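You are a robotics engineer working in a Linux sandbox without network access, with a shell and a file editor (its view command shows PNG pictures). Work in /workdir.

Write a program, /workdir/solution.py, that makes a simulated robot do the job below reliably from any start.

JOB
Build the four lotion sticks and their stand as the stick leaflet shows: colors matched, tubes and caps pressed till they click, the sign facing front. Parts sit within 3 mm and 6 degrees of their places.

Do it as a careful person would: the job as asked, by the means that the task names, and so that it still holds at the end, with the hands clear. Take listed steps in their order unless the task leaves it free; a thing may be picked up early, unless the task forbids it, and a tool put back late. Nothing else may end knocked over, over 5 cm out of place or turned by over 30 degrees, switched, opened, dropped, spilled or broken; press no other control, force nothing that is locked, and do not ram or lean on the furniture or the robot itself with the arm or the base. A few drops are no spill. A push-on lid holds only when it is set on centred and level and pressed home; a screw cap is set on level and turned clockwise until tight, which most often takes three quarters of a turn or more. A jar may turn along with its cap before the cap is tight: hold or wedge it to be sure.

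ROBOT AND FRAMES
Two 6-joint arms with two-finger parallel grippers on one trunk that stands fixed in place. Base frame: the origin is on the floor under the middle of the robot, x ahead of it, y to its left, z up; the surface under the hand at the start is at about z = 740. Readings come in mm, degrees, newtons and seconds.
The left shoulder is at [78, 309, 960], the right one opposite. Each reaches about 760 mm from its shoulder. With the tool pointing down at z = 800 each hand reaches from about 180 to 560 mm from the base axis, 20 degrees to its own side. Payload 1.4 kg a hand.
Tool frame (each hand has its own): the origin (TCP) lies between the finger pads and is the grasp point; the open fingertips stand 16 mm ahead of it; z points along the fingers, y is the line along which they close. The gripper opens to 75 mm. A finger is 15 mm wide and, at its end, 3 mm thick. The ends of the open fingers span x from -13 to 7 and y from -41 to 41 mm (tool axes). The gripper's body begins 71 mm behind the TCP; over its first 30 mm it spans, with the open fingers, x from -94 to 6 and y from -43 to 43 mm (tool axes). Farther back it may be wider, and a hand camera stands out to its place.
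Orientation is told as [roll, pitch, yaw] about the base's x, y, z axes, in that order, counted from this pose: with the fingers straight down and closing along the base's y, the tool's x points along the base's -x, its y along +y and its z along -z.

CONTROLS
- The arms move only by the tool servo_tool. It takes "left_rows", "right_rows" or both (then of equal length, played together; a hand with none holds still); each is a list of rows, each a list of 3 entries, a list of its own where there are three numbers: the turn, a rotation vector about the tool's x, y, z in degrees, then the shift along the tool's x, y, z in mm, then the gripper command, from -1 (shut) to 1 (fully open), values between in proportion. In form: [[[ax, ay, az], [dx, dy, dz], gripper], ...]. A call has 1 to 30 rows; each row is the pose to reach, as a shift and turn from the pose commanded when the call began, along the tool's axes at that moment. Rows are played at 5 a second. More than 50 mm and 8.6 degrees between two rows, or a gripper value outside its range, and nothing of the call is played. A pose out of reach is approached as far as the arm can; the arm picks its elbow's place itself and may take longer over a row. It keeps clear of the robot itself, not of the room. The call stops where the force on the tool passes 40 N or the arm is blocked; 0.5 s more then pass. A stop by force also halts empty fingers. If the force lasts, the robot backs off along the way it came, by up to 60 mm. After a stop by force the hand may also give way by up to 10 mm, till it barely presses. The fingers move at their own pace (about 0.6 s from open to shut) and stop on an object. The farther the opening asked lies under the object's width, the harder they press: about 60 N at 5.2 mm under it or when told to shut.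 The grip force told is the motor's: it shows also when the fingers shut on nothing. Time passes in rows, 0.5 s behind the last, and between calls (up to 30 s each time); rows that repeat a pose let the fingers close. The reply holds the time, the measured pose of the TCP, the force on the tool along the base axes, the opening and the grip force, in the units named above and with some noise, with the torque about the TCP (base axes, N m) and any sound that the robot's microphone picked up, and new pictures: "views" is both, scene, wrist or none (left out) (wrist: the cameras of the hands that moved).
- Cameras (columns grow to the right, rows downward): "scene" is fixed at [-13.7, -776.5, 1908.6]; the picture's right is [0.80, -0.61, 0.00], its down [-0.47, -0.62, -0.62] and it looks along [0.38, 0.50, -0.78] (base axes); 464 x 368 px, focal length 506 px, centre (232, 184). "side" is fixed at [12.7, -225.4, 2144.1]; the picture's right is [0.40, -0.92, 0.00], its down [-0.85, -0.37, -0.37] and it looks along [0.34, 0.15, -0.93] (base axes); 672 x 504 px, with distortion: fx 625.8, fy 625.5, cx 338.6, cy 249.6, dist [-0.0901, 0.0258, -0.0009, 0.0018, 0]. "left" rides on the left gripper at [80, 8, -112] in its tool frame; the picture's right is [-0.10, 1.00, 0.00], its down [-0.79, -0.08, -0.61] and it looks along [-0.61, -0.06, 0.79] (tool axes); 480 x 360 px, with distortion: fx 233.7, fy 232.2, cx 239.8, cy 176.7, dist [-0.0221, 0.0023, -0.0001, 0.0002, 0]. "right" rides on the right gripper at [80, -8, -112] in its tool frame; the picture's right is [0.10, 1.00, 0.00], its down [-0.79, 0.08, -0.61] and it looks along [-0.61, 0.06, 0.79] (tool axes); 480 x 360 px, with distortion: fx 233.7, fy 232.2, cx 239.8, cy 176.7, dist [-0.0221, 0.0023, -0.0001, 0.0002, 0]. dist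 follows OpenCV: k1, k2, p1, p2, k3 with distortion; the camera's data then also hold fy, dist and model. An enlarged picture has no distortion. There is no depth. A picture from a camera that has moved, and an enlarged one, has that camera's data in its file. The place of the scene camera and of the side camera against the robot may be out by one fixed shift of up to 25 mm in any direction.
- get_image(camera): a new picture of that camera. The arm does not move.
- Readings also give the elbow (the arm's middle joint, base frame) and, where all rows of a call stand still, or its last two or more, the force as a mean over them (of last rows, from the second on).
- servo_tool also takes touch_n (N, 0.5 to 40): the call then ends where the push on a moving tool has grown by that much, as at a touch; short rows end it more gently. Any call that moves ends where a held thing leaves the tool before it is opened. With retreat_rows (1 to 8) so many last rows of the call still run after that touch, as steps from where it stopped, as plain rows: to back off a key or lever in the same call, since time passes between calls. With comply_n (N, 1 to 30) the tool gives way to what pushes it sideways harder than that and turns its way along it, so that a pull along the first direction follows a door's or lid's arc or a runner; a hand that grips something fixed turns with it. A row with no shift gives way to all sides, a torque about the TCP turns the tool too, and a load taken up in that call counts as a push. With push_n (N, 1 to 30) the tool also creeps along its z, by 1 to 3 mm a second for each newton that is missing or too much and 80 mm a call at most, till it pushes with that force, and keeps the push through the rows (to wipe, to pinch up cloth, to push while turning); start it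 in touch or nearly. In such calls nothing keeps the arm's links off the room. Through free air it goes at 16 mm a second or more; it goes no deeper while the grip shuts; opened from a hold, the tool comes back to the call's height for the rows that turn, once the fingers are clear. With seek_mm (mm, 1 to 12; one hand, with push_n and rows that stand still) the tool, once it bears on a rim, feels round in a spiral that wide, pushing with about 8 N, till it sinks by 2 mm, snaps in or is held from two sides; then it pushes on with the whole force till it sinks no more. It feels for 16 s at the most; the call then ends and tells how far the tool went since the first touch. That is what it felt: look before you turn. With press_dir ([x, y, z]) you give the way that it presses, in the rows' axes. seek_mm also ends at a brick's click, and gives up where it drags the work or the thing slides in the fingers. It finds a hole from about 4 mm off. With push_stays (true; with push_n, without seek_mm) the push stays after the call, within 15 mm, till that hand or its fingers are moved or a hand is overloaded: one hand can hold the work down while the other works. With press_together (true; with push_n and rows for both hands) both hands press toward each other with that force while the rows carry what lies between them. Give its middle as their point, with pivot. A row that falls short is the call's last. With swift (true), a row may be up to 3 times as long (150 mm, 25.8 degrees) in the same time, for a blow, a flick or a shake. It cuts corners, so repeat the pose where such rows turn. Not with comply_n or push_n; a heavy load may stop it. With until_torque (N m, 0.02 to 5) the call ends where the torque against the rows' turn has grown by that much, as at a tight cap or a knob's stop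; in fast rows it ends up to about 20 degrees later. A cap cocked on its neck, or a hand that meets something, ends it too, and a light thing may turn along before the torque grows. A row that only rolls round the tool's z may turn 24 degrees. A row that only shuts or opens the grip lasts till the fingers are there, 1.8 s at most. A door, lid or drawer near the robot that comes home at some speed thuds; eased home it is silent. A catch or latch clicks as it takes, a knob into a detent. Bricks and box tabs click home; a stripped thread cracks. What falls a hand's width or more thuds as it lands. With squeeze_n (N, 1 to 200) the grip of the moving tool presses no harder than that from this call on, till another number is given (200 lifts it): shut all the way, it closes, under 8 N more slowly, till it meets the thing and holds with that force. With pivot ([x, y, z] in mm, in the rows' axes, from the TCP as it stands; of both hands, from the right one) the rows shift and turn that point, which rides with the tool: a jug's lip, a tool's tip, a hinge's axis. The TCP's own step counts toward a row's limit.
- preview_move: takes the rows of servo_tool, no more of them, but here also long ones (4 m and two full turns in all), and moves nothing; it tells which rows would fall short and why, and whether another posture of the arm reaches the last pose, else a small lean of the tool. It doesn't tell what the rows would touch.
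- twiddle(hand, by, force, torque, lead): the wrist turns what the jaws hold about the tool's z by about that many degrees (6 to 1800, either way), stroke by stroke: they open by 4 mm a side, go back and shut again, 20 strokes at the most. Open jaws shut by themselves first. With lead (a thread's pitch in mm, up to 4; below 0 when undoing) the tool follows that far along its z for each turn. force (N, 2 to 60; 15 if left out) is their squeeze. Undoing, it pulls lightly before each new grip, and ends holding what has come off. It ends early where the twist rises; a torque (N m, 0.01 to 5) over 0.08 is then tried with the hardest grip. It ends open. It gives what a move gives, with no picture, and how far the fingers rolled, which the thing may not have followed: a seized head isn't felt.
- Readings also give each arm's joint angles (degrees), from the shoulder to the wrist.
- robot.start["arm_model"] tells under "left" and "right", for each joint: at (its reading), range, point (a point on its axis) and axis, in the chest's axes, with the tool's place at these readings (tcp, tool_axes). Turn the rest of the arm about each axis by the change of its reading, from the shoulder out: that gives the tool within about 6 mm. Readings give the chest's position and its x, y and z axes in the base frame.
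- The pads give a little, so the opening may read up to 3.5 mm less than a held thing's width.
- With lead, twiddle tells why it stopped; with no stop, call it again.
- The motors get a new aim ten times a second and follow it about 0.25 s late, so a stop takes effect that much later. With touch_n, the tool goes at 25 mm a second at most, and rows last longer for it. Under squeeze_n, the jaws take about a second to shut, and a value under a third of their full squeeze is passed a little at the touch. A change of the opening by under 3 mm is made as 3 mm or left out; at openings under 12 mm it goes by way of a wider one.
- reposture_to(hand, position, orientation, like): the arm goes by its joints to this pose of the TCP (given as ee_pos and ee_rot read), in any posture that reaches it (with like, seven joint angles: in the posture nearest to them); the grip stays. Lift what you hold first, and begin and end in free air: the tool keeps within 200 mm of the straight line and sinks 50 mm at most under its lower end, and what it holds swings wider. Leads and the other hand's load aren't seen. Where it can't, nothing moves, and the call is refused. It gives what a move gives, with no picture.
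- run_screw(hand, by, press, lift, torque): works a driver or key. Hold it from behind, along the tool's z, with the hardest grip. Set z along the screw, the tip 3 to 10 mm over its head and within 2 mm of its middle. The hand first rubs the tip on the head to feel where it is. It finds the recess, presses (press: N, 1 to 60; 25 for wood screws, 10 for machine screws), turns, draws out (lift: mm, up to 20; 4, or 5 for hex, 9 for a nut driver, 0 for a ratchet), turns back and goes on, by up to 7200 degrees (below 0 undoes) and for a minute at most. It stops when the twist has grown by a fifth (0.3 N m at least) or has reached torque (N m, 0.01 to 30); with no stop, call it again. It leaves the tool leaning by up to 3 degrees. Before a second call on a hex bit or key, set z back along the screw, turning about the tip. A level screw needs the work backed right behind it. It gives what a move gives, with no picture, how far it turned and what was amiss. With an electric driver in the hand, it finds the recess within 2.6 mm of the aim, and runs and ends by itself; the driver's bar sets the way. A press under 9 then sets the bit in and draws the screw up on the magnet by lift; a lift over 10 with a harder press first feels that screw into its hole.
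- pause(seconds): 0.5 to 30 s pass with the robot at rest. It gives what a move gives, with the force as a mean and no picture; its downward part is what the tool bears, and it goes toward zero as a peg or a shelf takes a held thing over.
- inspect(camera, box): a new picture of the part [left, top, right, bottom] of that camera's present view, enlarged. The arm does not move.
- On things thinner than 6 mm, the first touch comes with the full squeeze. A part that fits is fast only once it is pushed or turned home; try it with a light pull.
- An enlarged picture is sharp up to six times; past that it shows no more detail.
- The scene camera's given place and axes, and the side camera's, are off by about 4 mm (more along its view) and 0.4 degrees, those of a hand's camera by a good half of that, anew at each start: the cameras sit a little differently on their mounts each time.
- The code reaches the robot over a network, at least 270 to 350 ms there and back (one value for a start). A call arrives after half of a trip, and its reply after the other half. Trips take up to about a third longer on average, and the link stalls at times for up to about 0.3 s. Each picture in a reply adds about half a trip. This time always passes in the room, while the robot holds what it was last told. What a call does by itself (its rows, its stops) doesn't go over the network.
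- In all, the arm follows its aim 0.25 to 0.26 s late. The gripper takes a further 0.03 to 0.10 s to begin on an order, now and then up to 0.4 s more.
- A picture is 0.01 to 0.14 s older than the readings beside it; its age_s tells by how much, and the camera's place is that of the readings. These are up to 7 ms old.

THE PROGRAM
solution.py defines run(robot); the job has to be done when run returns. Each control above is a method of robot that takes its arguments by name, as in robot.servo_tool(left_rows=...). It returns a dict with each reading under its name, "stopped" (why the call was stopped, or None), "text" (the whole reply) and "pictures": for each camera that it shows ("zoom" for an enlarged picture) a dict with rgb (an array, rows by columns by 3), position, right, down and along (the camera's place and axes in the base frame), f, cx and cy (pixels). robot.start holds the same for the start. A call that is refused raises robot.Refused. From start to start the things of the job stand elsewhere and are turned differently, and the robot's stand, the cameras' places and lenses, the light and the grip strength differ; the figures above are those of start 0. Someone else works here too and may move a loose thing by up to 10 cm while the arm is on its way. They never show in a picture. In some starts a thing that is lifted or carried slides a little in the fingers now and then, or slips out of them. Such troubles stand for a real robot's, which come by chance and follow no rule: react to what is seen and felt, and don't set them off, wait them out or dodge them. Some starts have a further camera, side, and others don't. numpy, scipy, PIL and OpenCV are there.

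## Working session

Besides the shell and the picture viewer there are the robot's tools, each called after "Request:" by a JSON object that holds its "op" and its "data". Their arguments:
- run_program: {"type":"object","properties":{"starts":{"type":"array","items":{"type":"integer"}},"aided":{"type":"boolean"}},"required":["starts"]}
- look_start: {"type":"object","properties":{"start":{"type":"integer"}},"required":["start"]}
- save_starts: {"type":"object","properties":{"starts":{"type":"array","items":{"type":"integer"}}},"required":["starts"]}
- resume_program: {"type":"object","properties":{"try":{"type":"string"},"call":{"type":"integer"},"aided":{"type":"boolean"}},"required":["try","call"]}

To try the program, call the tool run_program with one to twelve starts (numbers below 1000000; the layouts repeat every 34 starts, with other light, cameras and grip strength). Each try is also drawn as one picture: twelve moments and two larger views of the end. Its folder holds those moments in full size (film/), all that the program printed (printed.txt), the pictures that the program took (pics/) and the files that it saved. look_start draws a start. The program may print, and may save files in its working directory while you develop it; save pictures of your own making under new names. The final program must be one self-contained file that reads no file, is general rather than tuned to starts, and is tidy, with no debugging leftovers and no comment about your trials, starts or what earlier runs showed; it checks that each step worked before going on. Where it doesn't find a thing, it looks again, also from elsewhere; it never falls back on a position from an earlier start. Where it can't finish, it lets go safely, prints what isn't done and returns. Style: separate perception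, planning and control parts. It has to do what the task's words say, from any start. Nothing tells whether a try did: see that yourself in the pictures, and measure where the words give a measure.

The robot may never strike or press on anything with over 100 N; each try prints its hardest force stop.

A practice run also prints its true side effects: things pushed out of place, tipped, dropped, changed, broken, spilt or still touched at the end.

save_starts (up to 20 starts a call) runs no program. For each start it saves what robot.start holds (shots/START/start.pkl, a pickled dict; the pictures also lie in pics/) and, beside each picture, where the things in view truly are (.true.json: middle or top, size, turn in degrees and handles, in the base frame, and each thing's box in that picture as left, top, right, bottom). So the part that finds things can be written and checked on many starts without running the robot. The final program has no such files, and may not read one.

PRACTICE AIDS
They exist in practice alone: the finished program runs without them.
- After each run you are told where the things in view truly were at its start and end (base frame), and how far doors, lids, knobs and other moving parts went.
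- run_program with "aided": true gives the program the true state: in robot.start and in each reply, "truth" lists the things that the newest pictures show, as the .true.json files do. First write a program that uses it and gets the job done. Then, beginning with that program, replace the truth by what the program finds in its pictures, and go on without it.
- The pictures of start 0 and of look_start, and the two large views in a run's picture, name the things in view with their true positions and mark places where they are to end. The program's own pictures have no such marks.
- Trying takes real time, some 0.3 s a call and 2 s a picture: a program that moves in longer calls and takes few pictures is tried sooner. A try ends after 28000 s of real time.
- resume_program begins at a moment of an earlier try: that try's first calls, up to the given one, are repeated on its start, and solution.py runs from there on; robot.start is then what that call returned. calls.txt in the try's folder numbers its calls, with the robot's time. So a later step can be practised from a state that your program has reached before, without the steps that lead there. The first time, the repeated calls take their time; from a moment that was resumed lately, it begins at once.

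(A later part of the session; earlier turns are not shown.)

```bash
cd /workdir && wc -l src/*.py && cat src/60_building.py
```

```text
   102 src/10_geometry.py
    80 src/15_kinematics.py
   270 src/20_shapes.py
   178 src/30_vision.py
    88 src/32_search.py
   321 src/35_world.py
   166 src/40_planning.py
   251 src/42_handling.py
   147 src/50_control.py
   176 src/55_looking.py
   348 src/60_building.py
  2127 total


# ======================================================================================
# Control 3: setting a held part into its seat
# ======================================================================================

HOVER = 2.5
PROBE = 3.5
AIM = 0.9


class Fitter:
    """Feels a part into its seat: aim by eye just above the mouth, dip a little, see whether it went in."""

    def __init__(self, scout, part, seat):
        self.scout, self.driver, self.world = scout, scout.driver, scout.world
        self.part, self.seat, self.arm, self.handling = part, seat, part.carrier, HANDLING[part.kind]
        self.bases = bases_of(self.world, part)
        self.eyes = [self.arm]

    def target(self, height=0.0):
        return shift(Z * height) @ true_seat(self.world, self.part, self.seat)

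    def tool(self, height):
        return self.target(height) @ inverse(self.part.place)

    def offset(self):
        return offset(self.part, self.target())

    def foot(self, height):
        """Points of the part's foot when it is so high above its seat."""
        skin = self.part.shape.skin
        return apply(self.target(height), skin[(skin[:, 2] < 3) & (abs(skin[:, 0]) > abs(skin[:, 0]).max() - 35)])

    def look(self, touched=False):
        """Measures the part and what it goes into; returns what was seen."""
        stand = self.world.stand
        self.part.loosen(np.multiply(CARRIED, 1.0 if touched else 0.3))
        if touched:
            stand.loosen(TOUCHED)
        for base in self.bases:
            base.put(stand.pose @ home(self.world, base), UPRIGHT if base.kind == "post" else SEATED, stand)
            base.loosen(np.multiply(ROCKED, touched))
        things = [self.part] + (self.bases or [stand])
        points = np.vstack([thing.skin for thing in [self.part] + self.bases] + [self.foot(self.handling.mouth)])
        return [thing for arm in self.eyes for thing in self.scout.look(arm, things, points, 12)]

    def carry(self):
        """Carries the part over the stand; returns what is seen from there."""
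        self.driver.park(self.world.other(self.arm))
        self.driver.travel(self.arm, self.tool(self.handling.clear + 18))
        self.part.loosen(CARRIED)
        return self.scout.look(self.arm, [self.world.stand]) + self.look()

    def come(self):
        """Brings the part to just above its seat."""
        driver, stand, handling = self.driver, self.world.stand, self.handling
        if stand not in self.carry():
            if not self.scout.confirm(stand):
                stand.lose()
                raise Failed("the stand isn't where it was")
            self.carry()
        if self.part.kind == "sign":
            self.add_eye()
        if handling.clear > handling.mouth:
            driver.line(self.arm, self.tool(handling.clear + 6), rest=1)
            self.look()
            driver.line(self.arm, self.tool(handling.mouth + 10), pace=8, rest=1)

    def add_eye(self):
        """Brings the other hand's camera to watch from the side."""
        other, mouth = self.world.other(self.arm), self.handling.mouth
        points = np.vstack([self.foot(mouth + height) for height in (-8 if self.bases else 1, 3, 12)])
        if self.scout.go_to_see(other, points, [self.part] + self.bases, points.mean(0) - self.arm.camera[:3, 3]):
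            self.eyes = [other, self.arm]
            self.scout.look(other, [self.world.stand])
            self.look()

    def aim(self):
        gain = 1.0
        for landing in range(8):
            step = difference(self.tool(self.handling.mouth + HOVER), self.arm.pose)
            self.driver.land(self.arm, nudge(self.arm.pose, gain * step))
            self.look()
            beside = self.offset()[0]
            if beside < AIM * (1 + 0.1 * landing):
                break
            gain = 1.0 if beside > 2 or landing == 0 else 0.6

    def dip(self):
        """Lowers the part a little into the mouth; False if it stays on the rim or slips off beside it."""
        depth = self.handling.mouth - PROBE
        for _ in range(2):
            self.driver.line(self.arm, shift(Z * min(depth - self.offset()[1], -1)) @ self.arm.pose, pace=1.4)
            self.look(touched=True)
            beside, above = self.offset()
            if not depth + 1 < above < self.handling.mouth - 1:
                break
        return above < depth + 1.5 and beside < 2

    def enter(self):
        for attempt in range(8):
            if attempt == (0 if self.part.kind in ("cap", "post") else 2):
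                self.add_eye()
            self.aim()
            if self.dip():
                return
            self.driver.line(self.arm, shift(Z * (self.handling.mouth + 8 - self.offset()[1])) @ self.arm.pose, pace=3)
            self.look(touched=True)
        raise Failed(f"the {self.part.name} doesn't go in")

    def lower(self):
        """Guides the part down inside its seat, as far as it goes freely."""
        above, lowest = self.offset()[1], self.handling.short + 2
        while above > lowest + 5:
            self.driver.line(self.arm, self.tool(max(above - 14, lowest)), pace=3)
            self.look(touched=True)
            before, above = above, self.offset()[1]
            if before - above < 2:
                break

    def press(self):
        """Pushes the part home, harder and harder till it clicks or is seen to be down."""
        driver, handling = self.driver, self.handling
        for force in (4, 10, 15, 20, 25, 30, 30) if handling.snaps else (4, 6, 9):
            if force > 4 or not handling.short:
                aside = 0.7 * (self.target()[:2, 3] - self.part.pose[:2, 3])
                driver.push(self.arm, force, 7, aside, **({} if handling.snaps else {"comply_n": 2}))
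            if not handling.snaps:
                self.look(touched=True)
            if driver.heard_click() if handling.snaps else self.offset()[1] < 3 + 2 * handling.short:
                return
        raise Failed(f"the {self.part.name} doesn't go home")

    def fit(self):
        self.come()
        self.driver.sounds.clear()
        self.enter()
        self.lower()
        self.press()
        self.driver.relax(self.arm)


# ======================================================================================
# Control 4: the job
# ======================================================================================

TRIES = 5
TRAY_LEEWAY = 48.0


class Builder:
    def __init__(self, driver):
        self.driver, self.world, self.scout = driver, driver.world, Scout(driver)
        self.leeway = TRAY_LEEWAY

    def approach(self, arm, thing, hold, opening):
        """Brings the open fingers to a pose in a thing's axes."""
        driver = self.driver
        driver.park(self.world.other(arm))
        driver.travel(arm, thing.pose @ hold @ shift(0, 0, -BACK_OFF), opening)
        for back in (BACK_OFF, 22):
            if back < BACK_OFF:
                driver.line(arm, thing.pose @ hold @ shift(0, 0, -back), rest=1)
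            if thing not in self.scout.look(arm, [thing]):
                thing.lose()
                raise Failed(f"the {thing.name} isn't where it was")
        if not reaches(arm, thing.pose @ hold, slack=2):
            raise NoWay(f"the {thing.name} is farther away than it seemed")
        driver.line(arm, thing.pose @ hold @ shift(0, 0, -6))
        driver.line(arm, thing.pose @ hold)
        driver.settle(arm, thing.pose @ hold, 0.8)

    def drag_stand(self):
        """Slides the stand towards the work place as far as one grip takes it, bearing most of its weight."""
        driver, stand = self.driver, self.world.stand
        self.scout.locate(stand)
        arm, pinch, path = plan_drag(self.world)
        self.approach(arm, stand, pinch, PINCH_OPENING)
        driver.push(arm, 2, 3)
        driver.grip(arm, 0, squeeze_n=200)
        pinch = inverse(stand.pose) @ arm.pose
        for leg in [path[k:k + 4] for k in range(0, len(path), 4)] + [path[-1:]]:
            if arm.opening > 20:
                driver.line(arm, *(shift(Z * 5.5) @ pose @ pinch for pose in leg), pace=10)
        driver.relax(arm)
        pose = arm.pose @ inverse(pinch)
        stand.put(standing(*pose[:2, 3], TABLE_Z, yaw_of(pose)), SLID_ALONG)
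        driver.grip(arm, PINCH_OPENING - 8)
        driver.line(arm, shift(Z * 60) @ arm.pose, rest=1)
        if not self.scout.confirm(stand, [arm]):
            stand.lose()
            raise Failed("the stand didn't follow the hand")

    def take(self, part, plan):
        """Grips and lifts a part, unless the hand holds it already."""
        if plan.pick is None:
            return
        driver, arm, handling = self.driver, plan.arm, HANDLING[part.kind]
        self.approach(arm, part, plan.pick @ plan.hold, handling.width + 22)
        grasp = inverse(arm.pose) @ part.pose @ plan.pick
        way, start = drawn_in(arm, part, plan.hold, self.leeway) if part.kind == "sign" else (0, None)
        driver.grip(arm, 0, squeeze_n=12)
        if not -3.5 < arm.opening - handling.width < (20 if part.kind == "sign" else 2):
            part.loosen(NUDGED if part.carrier else SHIFTED)
            raise Failed(f"the fingers missed the {part.name}")
        part.put(arm.pose @ between_pads(grasp, plan.hold), GRIPPED, arm)
        arm.held = part
        if way:
            self.leeway -= way
            for _ in range(3):
                driver.line(arm, start, pace=5, rest=1)
                if reaches(arm, shift(Z * LIFT) @ arm.pose, slack=-5):
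                    break
        driver.line(arm, shift(Z * LIFT) @ arm.pose, pace=8, rest=1)
        driver.grip(arm, 0, squeeze_n=handling.squeeze)
        if -3.5 < arm.opening - handling.width < 2 and self.scout.confirm(part, [arm]):
            return
        if part.kind != "sign":
            driver.line(arm, shift(-Z * LIFT) @ arm.pose, pace=8)
            driver.relax(arm)
            self.release(arm, part.pose, SHIFTED)
        raise Failed(f"the fingers took the {part.name} badly")

    def release(self, arm, pose, spread, carrier=None):
        """Lets go of a part, which then settles at about this pose, and backs off."""
        driver, part = self.driver, arm.held
        part.put(pose, spread, carrier)
        arm.held = None
        driver.grip(arm, HANDLING[part.kind].width + 10, squeeze_n=200)
        driver.line(arm, arm.pose @ shift(0, 0, -BACK_OFF), rest=1)

    def set_aside(self, part):
        """Sets a part down on the bare table, from where it can be taken anew."""
        driver, plan = self.driver, plan_transfer(self.world, part, free_spots(self.world))
        if plan is None:
            if not part.carrier:
                part.lose()
            raise Failed(f"no hand can move the {part.name}")
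        arm = plan.arm
        self.take(part, plan)
        driver.park(self.world.other(arm))
        driver.travel(arm, shift(Z * LIFT) @ plan.end @ inverse(part.place))
        part.loosen(CARRIED)
        self.scout.look(arm, [part])
        driver.line(arm, shift(Z * 8) @ plan.end @ inverse(part.place), pace=8, rest=1)
        driver.push(arm, 3, 10)
        driver.relax(arm)
        self.release(arm, standing(*part.pose[:2, 3], TABLE_Z, yaw_of(part.pose)), SHIFTED)
        if not self.scout.confirm(part, [arm]):
            part.lose()

    def assemble(self, part, plan):
        """Takes a part, sets it into a seat and checks that it sits there."""
        scout, stand = self.scout, self.world.stand
        seat = inverse(stand.pose) @ plan.end
        self.take(part, plan)
        fitter = Fitter(scout, part, seat)
        fitter.fit()
        part.built = HANDLING[part.kind].snaps
        self.release(plan.arm, fitter.target(), SEATED, stand)
        if scout.confirm(part, fitter.eyes, lambda: sits_right(part, stand.pose @ seat)):
            if part.kind == "post":
                scout.find_slot(plan.arm, part)
            part.built = part.kind != "post" or abs(difference(home(self.world, part), part.place)[5]) < 6
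        elif not part.built:
            if not scout.confirm(part):
                part.lose()
            raise Failed(f"the {part.name} isn't in its seat")

    def place(self, part):
        """Brings a part to its place, or else makes that possible."""
        world, stand = self.world, self.world.stand
        self.scout.locate(stand)
        self.scout.locate(part)
        plan = plan_transfer(world, part, [(cost, stand.pose @ seat) for cost, seat in seats_for(world, part)])
        if plan:
            self.assemble(part, plan)
        elif part.carrier in world.arms or at_work_place(stand):
            self.set_aside(part)
        else:
            self.drag_stand()

    def recover(self):
        """Gets both hands into free air."""
        for arm in self.world.arms:
            try:
                if not arm.held and self.driver.asked[arm.name] == 0:
                    self.driver.grip(arm, min(arm.opening + 15, WIDEST), squeeze_n=200)
                lift = raised(arm, arm.angles, min(arm.pose[2, 3] + 70, 990))
                if lift:
                    self.driver.follow(arm, lift, 10, rest=1)
                if arm.held:
                    arm.held.loosen(SLID)
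                    self.scout.look(arm, [arm.held])
            except Failed as trouble:
                print(trouble)

    def persist(self, done, step):
        """Repeats a step till it is done."""
        for _ in range(TRIES):
            if done():
                break
            try:
                step()
            except (Failed, self.driver.robot.Refused) as trouble:
                print(trouble)
                self.recover()

    def empty_hands(self):
        for arm in self.world.arms:
            self.persist(lambda: not arm.held, lambda: self.set_aside(arm.held))

    def build(self):
        """Goes through the leaflet's steps; a part that resists is tried again after the others of its kind."""
        world = self.world
        self.scout.balance_colours()
        self.scout.survey()
        self.persist(lambda: world.stand.known and at_work_place(world.stand), self.drag_stand)
        for parts in world.parts.values():
            for part in parts * 2:
                self.persist(lambda: part.built, lambda: self.place(part))
                self.empty_hands()
            if not all(part.built for part in parts):
                return

    def finish(self):
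        for arm in self.world.arms:
            self.persist(lambda: is_parked(arm), lambda: self.driver.park(arm))


def between_pads(grasp, hold):
    """A part's pose in the tool's axes once the closing pads have centred and squared it."""
    planned = inverse(hold)
    pad = apply(hold, PAD)
    moved = (apply(grasp, pad) - PAD) * (1, 0, 1)
    return shift(moved) @ nudge(planned, np.r_[0, 0, 0, 0, difference(grasp, planned)[4], 0], PAD)


def run(robot):
    builder = Builder(Driver(robot))
    try:
        builder.build()
    except (Failed, robot.Refused) as trouble:
        print(trouble)
    builder.finish()
    left = [part.name for parts in builder.world.parts.values() for part in parts if not part.built]
    print("Not done: " + ", ".join(left) if left else "All parts are in place.")
```

```bash
cd /workdir && cat src/35_world.py src/42_handling.py
```

```text
# ======================================================================================
# Perception 3: where the things are, and where the hands truly are
# ======================================================================================

# Spreads of a pose (x, y, z and the turns about them) for a thing that has just been ...
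SPOTTED = (25, 25, 0.2, 0.2, 0.2, 8)
SHIFTED = (4, 4, 0.1, 0.1, 0.1, 2)
SLID_ALONG = (7, 7, 0.6, 0.2, 0.2, 5)
TOUCHED = (0.6, 0.6, 0.05, 0.05, 0.05, 0.3)
SEATED = (0.7, 0.7, 1.5, 1.2, 1.2, 2)
UPRIGHT = (0.3, 0.3, 0.2, 0.1, 0.1, 1)
ROCKED = (0.3, 0.3, 0.1, 0.7, 0.7, 0)
NUDGED = (1.5, 1.5, 3, 3, 3, 2)
GRIPPED = (2, 0.15, 2, 0.4, 3, 0.4)
CARRIED = (1, 0.03, 1, 0.1, 1.5, 0.1)
SLID = (4, 0.1, 6, 0.3, 10, 0.3)


class Belief:
    """The covariance of one Kalman filter over the errors of both arms and the places of all things."""

    def __init__(self):
        self.covariance = np.zeros((0, 0))

    def allot(self, spread):
        block = slice(len(self.covariance), len(self.covariance) + len(spread))
        self.covariance = block_diag(self.covariance, np.diag(np.square(spread)))
        return block

    def forget(self, block, keep=0.0):
        self.covariance[block] *= keep
        self.covariance[:, block] *= keep

    def loosen(self, block, root):
        self.covariance[block, block] += root @ root.T

    def widen(self, block, slopes):
        """Slopes by a block of the state as slopes by the whole state."""
        whole = np.zeros((len(slopes), len(self.covariance)))
        whole[:, block] = slopes
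        return whole

    def learn(self, slopes, before, values, after):
        """The step of the state once slopes @ state, of covariance `before`, is found to be `values`."""
        gain = np.linalg.solve(before, slopes @ self.covariance).T
        self.covariance += gain @ (after - before) @ gain.T
        self.covariance = (self.covariance + self.covariance.T) / 2
        return gain @ values


class Thing:
    """`place` is a thing's pose on its carrier, which is an arm, the stand, or None for the table."""

    def __init__(self, name, kind, shape, material, belief, colour=None):
        self.name, self.kind, self.colour = name, kind, colour
        self.shapes = shape, shape.above(HOLDER_HEIGHT) if kind == "post" else shape
        self.material, self.belief = MATERIAL[material], belief
        self.block = belief.allot(SPOTTED)
        self.carrier = self.place = self.last_seen = None
        self.built = False

    @property
    def shape(self):
        """As long as a post stands in its holder, its foot doesn't show."""
        return self.shapes[self.carrier is None]

    @property
    def known(self):
        return self.place is not None and (not isinstance(self.carrier, Thing) or self.carrier.known)

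    @property
    def pose(self):
        return self.carrier.pose @ self.place if self.carrier else self.place

    @property
    def middle(self):
        return apply(self.pose, self.shape.middle)

    @property
    def skin(self):
        return apply(self.pose, self.shape.skin)

    def put(self, pose, spread, carrier=None):
        self.carrier, self.place = carrier, inverse(carrier.pose) @ pose if carrier else pose
        self.belief.forget(self.block)
        self.loosen(spread)

    def lose(self):
        self.last_seen = self.pose if self.known else self.last_seen
        self.carrier = self.place = None
        self.built = False

    def loosen(self, spread):
        """Allows for a further move; a held thing turns about the pads, any other about its foot."""
        arm = self.place[:3, 3] - PAD if isinstance(self.carrier, Arm) else np.zeros(3)
        self.belief.loosen(self.block, lever(arm) * spread)

    def slopes(self):
        """How the thing shifts and turns with the filter's state."""
        if not self.carrier:
            return self.belief.widen(self.block, np.eye(6))
        frame = self.carrier.pose
        return (self.belief.widen(self.block, block_diag(frame[:3, :3], frame[:3, :3]))
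                + lever(self.pose[:3, 3] - frame[:3, 3]) @ self.carrier.slopes())


class Arm:
    """An arm's readings, their errors, and from both the tool's true `pose`.

    The errors are those of the joints, of the arm's foot, a drift that changes as the arm moves,
    and the camera's seat.
    """

    BENT, FOOT, DRIFT, SEAT = slice(0, 6), slice(6, 9), slice(9, 15), slice(15, 21)
    SPREAD = np.repeat([1.5, 2.5, 12, 1.0, 0.25, 1.8, 0.2], 3)
    BACKLASH = np.repeat([0.3, 0.06], 3)

    def __init__(self, name, start, picture, belief):
        self.name, self.belief = name, belief
        self.side = 1 if name == "left" else -1
        chest = shift(start["chest position"])
        chest[:3, :3] = Rotation.from_matrix(np.array(start["chest axes"]).T).as_matrix()
        self.chain = Chain(start["arm_model"][name], chest)
        self.errors = np.zeros(len(self.SPREAD))
        self.block = belief.allot(self.SPREAD)
        self.angles = self.held = None
        self.gain = np.ones(3)
        self.read(start)
        self.lens = View(picture)
        self.mount = inverse(self.reading) @ self.lens.pose

    def read(self, reply):
        self.reading = shift(reply[f"{self.name}_ee_pos"]) @ DOWN
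        angles = Rotation.from_euler("xyz", reply[f"{self.name}_ee_rot"], degrees=True)
        self.reading[:3, :3] = angles.as_matrix() @ self.reading[:3, :3]
        self.opening = reply[f"{self.name}_gripper_width"]
        told = np.array(reply[f"{self.name}_joint angles"], float)[JOINTS]
        exact = self.chain.refine(self.reading, told)
        before, self.angles = self.angles, told if exact is None else exact
        if before is not None:
            keep = np.exp(-length(self.angles - before) / 60)
            self.errors[self.DRIFT] *= keep
            drift = slice(self.block.start + self.DRIFT.start, self.block.start + self.DRIFT.stop)
            self.belief.forget(drift, keep)
            self.belief.loosen(drift, np.diag(self.SPREAD[self.DRIFT] * np.sqrt(1 - keep ** 2) + self.BACKLASH))
        self.pose = self.pose_at(self.angles)

    def correct(self, step):
        self.errors += step
        self.pose = self.pose_at(self.angles)

    def pose_at(self, angles):
        bent = self.chain.forward(angles + self.errors[self.BENT])[0]
        return nudge(shift(self.errors[self.FOOT]) @ bent, self.errors[self.DRIFT])

    def angles_for(self, pose, near=None):
        goal = shift(-self.errors[self.FOOT]) @ nudge(pose, -self.errors[self.DRIFT])
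        if near is None:
            return self.chain.solve(goal, self.errors[self.BENT])
        return self.chain.refine(goal, near, self.errors[self.BENT])

    @property
    def camera(self):
        return self.pose @ nudge(self.mount, self.errors[self.SEAT])

    def slopes(self):
        """How the tool shifts and turns with the filter's state."""
        joints = self.chain.jacobian(self.angles + self.errors[self.BENT], self.pose[:3, 3] - self.errors[self.FOOT])
        return self.belief.widen(self.block, np.hstack([joints, np.eye(6)[:, :3], np.eye(6), np.zeros((6, 6))]))

    def camera_slopes(self):
        seat = np.hstack([np.zeros((6, self.SEAT.start)), block_diag(self.pose[:3, :3], self.pose[:3, :3])])
        return lever(self.camera[:3, 3] - self.pose[:3, 3]) @ self.slopes() + self.belief.widen(self.block, seat)

    @property
    def hand(self):
        return hand_shape(round(self.opening)), self.pose


class World:
    def __init__(self, start, pictures):
        self.belief = Belief()
        self.arms = [Arm(name, start, pictures[name], self.belief) for name in ("left", "right")]
        self.left_start = self.arms[0].pose[:3, 3]
        self.things = []
        self.stand = self.add("stand", "stand", stand_shape(), "wood")
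        self.trays = [self.add(f"{arm.name} tray", "tray", tray_shape(), "tray") for arm in self.arms]
        self.parts = {kind: [self.add(f"{colour} {kind}", kind, make(colour), shade + colour, colour)
                             for colour in COLOURS]
                      for kind, make, shade in (("dial", dial_shape, ""), ("tube", tube_shape, ""),
                                                ("refill", refill_shape, "pale "), ("cap", cap_shape, ""))}
        self.parts["post"] = [self.add(f"{order} post", "post", post_shape(), "wood") for order in ("first", "second")]
        self.parts["sign"] = [self.add("sign", "sign", sign_shape(), "wood")]

    def add(self, name, kind, shape, material, colour=None):
        self.things.append(Thing(name, kind, shape, material, self.belief, colour))
        return self.things[-1]

    def known(self):
        return [thing for thing in self.things if thing.known]

    def other(self, arm):
        return self.arms[arm is self.arms[0]]

    @property
    def wall(self):
        """How near the wall on the left can be: beyond the tray, and beyond where the hand stood at first."""
        tray = self.trays[0]
        return max(440, self.left_start[1] + 55, tray.skin[:, 1].max() + 60 if tray.known else 0)

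    def floor(self, point):
        """The height of the tray or table under a point."""
        for tray in self.trays:
            if not tray.known or tray.shape.gap(apply(inverse(tray.pose), [(*point[:2], TABLE_Z + 2)]))[0] < 0:
                return TRAY_Z
        return TABLE_Z

    def in_the_way(self, camera, but=()):
        """Everything that can hide things from a camera, in that camera's axes."""
        bodies = [arm.hand for arm in self.arms]
        bodies += [(thing.shape, thing.pose) for thing in self.known() if thing not in but and thing.kind != "tray"]
        return [(shape, inverse(camera) @ pose) for shape, pose in bodies]

    def neighbours(self, arm, view, target, most=7):
        """The stand and the parts nearest to a thing, as far as a picture shows them."""
        back = inverse(arm.camera)
        things = [thing for thing in self.known() if thing is not target and thing.kind != "tray"
                  and not (thing.built and thing.kind == "refill") and 30 < apply(back, thing.middle)[2] < 500
                  and view.shows(view.pixels(apply(back, thing.skin))).mean() > (0.05 if thing is self.stand else 0.3)]
        return sorted(things, key=lambda thing: (thing is not self.stand, length(thing.middle - target.middle)))[:most]

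    def match(self, arm, view, things):
        """Fits the things and the camera to a picture, led by the first thing; learns nothing yet."""
        camera, poses = arm.camera, [thing.pose for thing in things]
        slopes = np.vstack([arm.camera_slopes()] + [thing.slopes() for thing in things])
        noise = [model_noise(thing.shape, thing.middle - camera[:3, 3]) for thing in things]
        before = slopes @ self.belief.covariance @ slopes.T + block_diag(CAMERA_NOISE, *noise)

        def layers_of(values):
            back = inverse(nudge(camera, values[:6]))
            return [Layer(view, thing.shape, back @ nudge(pose, step), back[:3, 2])
                    for thing, pose, step in zip(things, poses, values[6:].reshape(-1, 6))]

        return Match(things, slopes, before, align_shapes(layers_of, before, self.in_the_way(camera, things)))

    def accept(self, match):
        step = self.belief.learn(match.slopes, match.before, match.fit.values, match.fit.covariance)
        for arm in self.arms:
            arm.correct(step[arm.block])
        for thing in self.known():
            thing.place = nudge(thing.place, step[thing.block])

    def recentre(self, arm, view, sign):
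        """The sign's long edges fit even when it has slid along them, so other places are compared."""
        places, fits = [sign.place @ shift(X * by) for by in (0, -12, 12, -24, 24, -36, 36)], []
        for place in places:
            sign.place = place
            fits.append(self.match(arm, view, [sign]).fit)
        scores = [fit.support[0] * (fit.seen[0] > 0.9 * fits[0].seen[0]) for fit in fits]
        if max(scores) > max(scores[0] + 0.05, FITS):
            sign.place = places[np.argmax(scores)]
            sign.loosen(SLID if sign.carrier in self.arms else SHIFTED)
        else:
            sign.place = places[0]

    def measure(self, arm, view, target):
        """Refines a thing, its neighbours and the arm's errors from a picture.

        Returns the things that were seen, or none if that thing isn't at or near its place.
        """
        if target.kind == "sign" and target.carrier is not self.stand:
            self.recentre(arm, view, target)
        covariance, place, held = self.belief.covariance.copy(), target.place, target.carrier in self.arms
        for attempt, swung in enumerate((0, 0, 10, -10, 20, -20) if held else (0, 0)):
            if attempt == 1:
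                target.loosen(SLID if held else NUDGED if target.carrier else SHIFTED)
            target.place = nudge(place, np.r_[0, 0, 0, Y * swung], PAD)
            match = self.match(arm, view, [target] + self.neighbours(arm, view, target))
            if match.fit.seen[0] < HIDDEN:
                break
            good = [target] + [thing for thing, support in zip(match.things[1:], match.fit.support[1:]) if support > FITS]
            if len(good) < len(match.things):
                match = self.match(arm, view, good)
            if match.fit.support[0] > FITS:
                self.accept(match)
                return good
        self.belief.covariance, target.place = covariance, place
        return []


Match = namedtuple("Match", "things slopes before fit")
FITS, HIDDEN = 0.5, 0.05
CAMERA_NOISE = np.diag(np.repeat([0.1, 0.04], 3) ** 2)


def model_noise(shape, sight):
    """The covariance of what a fit gets wrong because the model isn't quite the thing."""
    return block_diag(0.1 ** 2 * np.eye(3) + 0.003 ** 2 * np.outer(sight, sight),
                      np.degrees(0.15 / shape.radius) ** 2 * np.eye(3))


def align_shapes(layers_of, covariance, hidden_by):
    """Like fit_shapes, but first slides the picture of the first shape as far as it may be off."""
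    def pixel(values):
        layer = layers_of(values)[0]
        return layer.view.pixels(apply(layer.pose, layer.shape.middle))

    start = np.zeros(len(covariance))
    centre = pixel(start)
    slopes = np.zeros((2, len(start)))
    slopes[:, :12] = np.stack([(pixel(0.01 * step) - centre) / 0.01 for step in np.eye(len(start))[:12]], 1)
    spread = slopes @ covariance @ slopes.T + np.eye(2)
    span = min(3 * np.sqrt(np.linalg.eigvalsh(spread)[-1]), 90)
    while span > 5:
        first, *others = layers_of(start)
        offset, _ = slide(*first, hidden_by + [(other.shape, other.pose) for other in others], span)
        start = start + covariance @ slopes.T @ np.linalg.solve(spread, offset)
        span /= 6
    return fit_shapes(layers_of, covariance, hidden_by, 10, start)


# ======================================================================================
# Planning 2: how to take a part, and where it goes
# ======================================================================================

WIDEST = 75.0
BACK_OFF = 45.0
LIFT = 40.0

# Where the pads take a part, how wide it is there and how hard they squeeze; how far above its seat it
# must come in, meets the seat's mouth and is let go; and whether it clicks home.
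Handling = namedtuple("Handling", "height width squeeze clear mouth short snaps")
HANDLING = {
    "dial": Handling(42, 5.4, 20, WELL_DEPTH, WELL_DEPTH, 0, False),
    "tube": Handling(30, 30.4, 40, 39, 7, 0, True),
    "refill": Handling(49, 23, 15, 45, 45, 12, False),
    "cap": Handling(20, 32, 40, 23, 10, 0, True),
    "post": Handling(122, 16, 40, SOCKET_DEPTH, SOCKET_DEPTH, 0, False),
    "sign": Handling(52, 4, 40, 75, 50, 0, False),
}
SEAT_HEIGHTS = {"dial": 0.0, "tube": 18.0, "refill": 25.0, "cap": 60.0}

Transfer = namedtuple("Transfer", "arm pick hold end")


def stick_seat(part):
    """Where a part of a stick belongs, in the stand's axes."""
    return shift(*WELLS[part.colour], STAND_TOP - WELL_DEPTH + SEAT_HEIGHTS[part.kind])


def post_seat(socket):
    """The post's slot faces the other socket."""
    return standing(*socket, STAND_TOP - SOCKET_DEPTH, 0 if socket[0] < 0 else 180)


SIGN_SEAT = shift(0, SOCKETS[0][1], STAND_TOP - SOCKET_DEPTH + SLOT_FLOOR)


def turned(seat, step, cost=0.0):
    """A seat in all its turns about the vertical as (cost, pose); `cost` is per degree."""
    return [(cost * abs(yaw), seat @ turn(Z * yaw)) for yaw in range(step - 180, 181, step)]


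def seats_for(world, part):
    """(cost, pose in the stand's axes) of the seats that will do for a part.

    A tube's label should face the front; a post that no hand can turn far enough may go in crosswise first.
    """
    if part.kind == "sign":
        return [(0, SIGN_SEAT)]
    if part.kind == "post":
        return turned(post_seat(SOCKETS[world.parts["post"].index(part)]), 90, 1.0)
    return turned(stick_seat(part), 15, 5.0 * (part.kind == "tube"))


def home(world, part):
    """A part's place in the finished build, in the stand's axes."""
    return min(seats_for(world, part), key=lambda option: option[0])[1]


def bases_of(world, part):
    """The parts that a part goes onto or into."""
    kind = {"tube": "dial", "refill": "tube", "cap": "tube", "sign": "post"}.get(part.kind)
    return [base for base in world.parts.get(kind, []) if base.colour == part.colour]


def true_seat(world, part, seat):
    """A seat in the base frame, moved sideways to where the mouth of the part below it is seen."""
    bases = bases_of(world, part)
    mouths = sorted((apply(base.place, Z * (seat[2, 3] + HANDLING[part.kind].mouth - base.place[2, 3]))
                     for base in bases), key=lambda mouth: mouth[0])
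    if bases:
        yaw = bearing(mouths[1] - mouths[0]) if part.kind == "sign" else yaw_of(seat)
        seat = standing(*np.mean(mouths, axis=0)[:2], seat[2, 3], yaw)
    return world.stand.pose @ seat


def offset(part, pose):
    """How far a part's foot is beside, and how far above, where a pose would have it."""
    ends = np.outer((-1, 1), X) * {"sign": 95, "post": 8}.get(part.kind, 0)
    misses = apply(part.pose, ends) - apply(pose, ends)
    return np.linalg.norm(misses[:, :2], axis=1).max(), misses[:, 2].max()


def sits_right(part, pose):
    """Whether a part is down in a seat at this pose."""
    miss = apply(inverse(pose), part.middle) - part.shape.middle
    return length(miss[:2]) < 3 and -8 < miss[2] < 3 and lean(part.pose) < 5


def free_spots(world):
    """(cost, pose) of places on the bare table for a part, best where both hands reach."""
    taken = cKDTree(np.vstack([thing.skin[:, :2] for thing in world.known() if thing.carrier not in world.arms]))
    spots = [np.array([x, y]) for x in range(230, 600, 60) for y in range(-435, 436, 60)]
    return [(0.1 * length(spot - (470, -15)), pose) for spot in spots if taken.query(spot)[0] > 50
            for _, pose in turned(standing(*spot, TABLE_Z), 30)]


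def holds(part):
    """The ways to hold a part, as poses of the tool in its axes."""
    step = {"post": 90, "sign": 180}.get(part.kind, 15)
    tilts = (14,) if part.kind == "sign" else (8, 15, 22, 30, 38, 45)
    return np.array([turn(Z * heading) @ tool_pose(Z * HANDLING[part.kind].height, 0, tilt) @ shift(-PAD)
                     for heading in range(0, 360, step) for tilt in tilts])


def picks(part, hold):
    """(cost, pose) of a part as the fingers may take it: the thin sign squares up once it is lifted."""
    if part.kind != "sign":
        return [(0, np.eye(4))]
    return [(1.5 * max(abs(over), 6) + 3 * abs(yaw), nudge(np.eye(4), np.r_[0, 0, 0, over, 0, yaw], apply(hold, PAD)))
            for over in range(-40, 41, 2) for yaw in range(-15, 16, 5)]


def drawn_in(arm, sign, hold, leeway):
    """How far to draw the sign, tray and all, and the tool's pose there.

    Slanted fingers would jam it in its racks, and far out the arm can't hold them upright.
    """
    inward = sign.pose[:3, 1] * np.sign(sign.pose[:3, 1] @ (arm.chain.foot - sign.middle))
    options = [(cost + 0.15 * way, way, shift(way * inward) @ sign.pose @ pick @ hold)
               for way in np.linspace(0, leeway, 9) for cost, pick in picks(sign, hold)]
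    for _, way, tool in sorted(options, key=lambda option: option[0]):
        if reaches(arm, tool, shift(Z * LIFT) @ tool, slack=-1):
            return way, tool
    raise NoWay("the sign is out of reach")


def can_take(world, arm, part, tool):
    return (reaches(arm, tool, tool @ shift(0, 0, -BACK_OFF), shift(Z * LIFT) @ tool)
            and all(clearance(world, arm, tool @ shift(0, 0, -back), HANDLING[part.kind].width + 22,
                              [part, *world.arms]) > 2 for back in (0, 20)))


def can_set(world, arm, part, tool):
    handling = HANDLING[part.kind]
    poses = tool, tool @ shift(0, 0, -BACK_OFF), shift(Z * (handling.clear + 18)) @ tool
    return (reaches(arm, *poses, slack=2 if arm.held is part else 4)
            and clearance(world, arm, shift(Z * handling.short) @ tool, handling.width + 10, [part, *world.arms]) > 0)


def plan_transfer(world, part, goals):
    """The easiest way to bring a part to one of the goals, given as (cost, pose), or None."""
    options, ends = [], np.array([end for _, end in goals])
    for arm in world.arms:
        if arm.held is part:
            starts = [(0, None, inverse(part.place))]
        elif part.carrier in world.arms:
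            continue
        else:
            starts = [(cost + awkwardness(arm, part.pose @ pick @ hold), pick, hold)
                      for hold in holds(part) for cost, pick in picks(part, hold)]
        for first, pick, hold in starts:
            options += [(first + cost + last, Transfer(arm, pick, hold, end))
                        for (cost, end), last in zip(goals, awkwardness(arm, ends @ hold))]
    verdicts = {}

    def passes(test, arm, tool):
        key = (test, arm, tuple(np.round(tool, 2).ravel()))
        if key not in verdicts:
            verdicts[key] = test(world, arm, part, tool)
        return verdicts[key]

    for _, plan in sorted(options, key=lambda option: option[0]):
        if ((plan.pick is None or passes(can_take, plan.arm, part.pose @ plan.pick @ plan.hold))
                and passes(can_set, plan.arm, plan.end @ plan.hold)):
            return plan
    return None


# ======================================================================================
# Planning 3: sliding the stand to where both hands reach it
# ======================================================================================

WORK_PLACE = standing(295, -15, TABLE_Z, -90)
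PINCH_OPENING = 52.0


def at_work_place(stand):
    miss = difference(WORK_PLACE, stand.pose)
    return length(miss[:2]) < 18 and abs(miss[5]) < 7


def stand_path(world):
    """Poses along which the stand slides to the work place, as far from other things as it can."""
    stand, step = world.stand, np.array([15.0, 15.0, 10.0])
    corner = np.array([*WORK_PLACE[:2, 3], yaw_of(WORK_PLACE)]) - step * (5, 20, 0)
    size = np.array([32, 38, 36])
    cells = np.indices(size).reshape(3, -1).T
    others = [thing.skin[:, :2] for thing in world.known() if stand not in (thing, thing.carrier)]
    others = cKDTree(np.vstack(others + [[(x, y) for x in (140, 710) for y in range(-600, 600, 5)]]))
    rim = np.unique(stand.shape.skin[:, :2].round(-1), axis=0)
    plane = np.stack(np.meshgrid(np.arange(0, 900, 4), np.arange(-600, 500, 4), indexing="ij"), -1)
    room = others.query(plane)[0]
    gaps = np.zeros(size)
    for k in range(size[2]):
        points = (corner + step * cells[k::size[2]])[:, None, :2] + rim @ turn(Z * (corner[2] + k * step[2]))[:2, :2].T
        index = np.round((points - plane[0, 0]) / 4).astype(int)
        gaps[:, :, k] = room[index[..., 0], index[..., 1]].min(1).reshape(size[:2])
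    price = 1 + (25 / (gaps.ravel() + 2)) ** 4
    links = []
    for move in itertools.product((-1, 0, 1), repeat=3):
        to = cells + move
        inside = np.flatnonzero(((to >= 0) & (to < size))[:, :2].all(1))
        to = np.ravel_multi_index(to[inside].T, size, mode="wrap")
        links.append((length(move) * (price[inside] + price[to]), inside, to))
    weights, rows, columns = map(np.concatenate, zip(*links))

    def cell(pose):
        index = np.round((np.array([*pose[:2, 3], yaw_of(pose)]) - corner) / step).astype(int)
        return np.ravel_multi_index(index, size, mode=("clip", "clip", "wrap"))

    onward = dijkstra(coo_matrix((weights, (rows, columns))), indices=cell(WORK_PLACE), return_predecessors=True)[1]
    nodes = [cell(stand.pose)]
    while onward[nodes[-1]] >= 0:
        nodes.append(onward[nodes[-1]])
    path = np.vstack([[*stand.pose[:2, 3], yaw_of(stand.pose)], corner + step * cells[nodes[1:] or nodes]])
    path[:, 2] = np.unwrap(path[:, 2], period=360)
    path[1:-1] = (path[:-2] + path[1:-1] + path[2:]) / 3
    return [standing(x, y, stand.pose[2, 3], yaw) for x, y, yaw in path]


def stand_pinches():
    """Poses of the tool, in the stand's axes, that pinch the wood beside the wells with the fingertips."""
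    wells = np.array(list(WELLS.values()))
    sites = [(spot, (90, -90)) for spot in (wells[1:] + wells[:-1]) / 2]
    sites += [((x, -41.4), (0, 180)) for x, _ in wells]
    return [tool_pose((*spot, STAND_TOP - WELL_DEPTH + 1.5 + 0.07 * tilt), heading, tilt) @ shift(0, 0, -16)
            for spot, headings in sites for heading in headings for tilt in (0, 12, 24)]


def plan_drag(world):
    """The hand and pinch that take the stand farthest on its way, and the stand's poses that far."""
    stand, path, options = world.stand, stand_path(world), []
    for arm, pinch in itertools.product(world.arms, stand_pinches()):
        if reaches(arm, path[0] @ pinch, path[0] @ pinch @ shift(0, 0, -BACK_OFF)):
            angles, count = None, 0
            for pose in path:
                angles = arm.angles_for(pose @ pinch, angles)
                if angles is None or arm.chain.slack(angles) < 4:
                    break
                count += 1
            strain = awkwardness(arm, np.array(path[:count]) @ pinch).mean() + 0.1 * length(pinch[:2, 3])
            options.append((strain / 10 - count - 5 * (count == len(path)), count, arm, pinch))
    riders = [thing for thing in world.known() if stand in (thing, thing.carrier)] + world.arms
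    for _, count, arm, pinch in sorted(options, key=lambda option: option[0]):
        if (count > 1 and clearance(world, arm, path[0] @ pinch, PINCH_OPENING, [stand, *world.arms]) > 3
                and all(clearance(world, arm, pose @ pinch, PINCH_OPENING, riders) > 8 for pose in path[:count:2])):
            return arm, pinch, path[1:count]
    raise Failed("no hand can move the stand")
```

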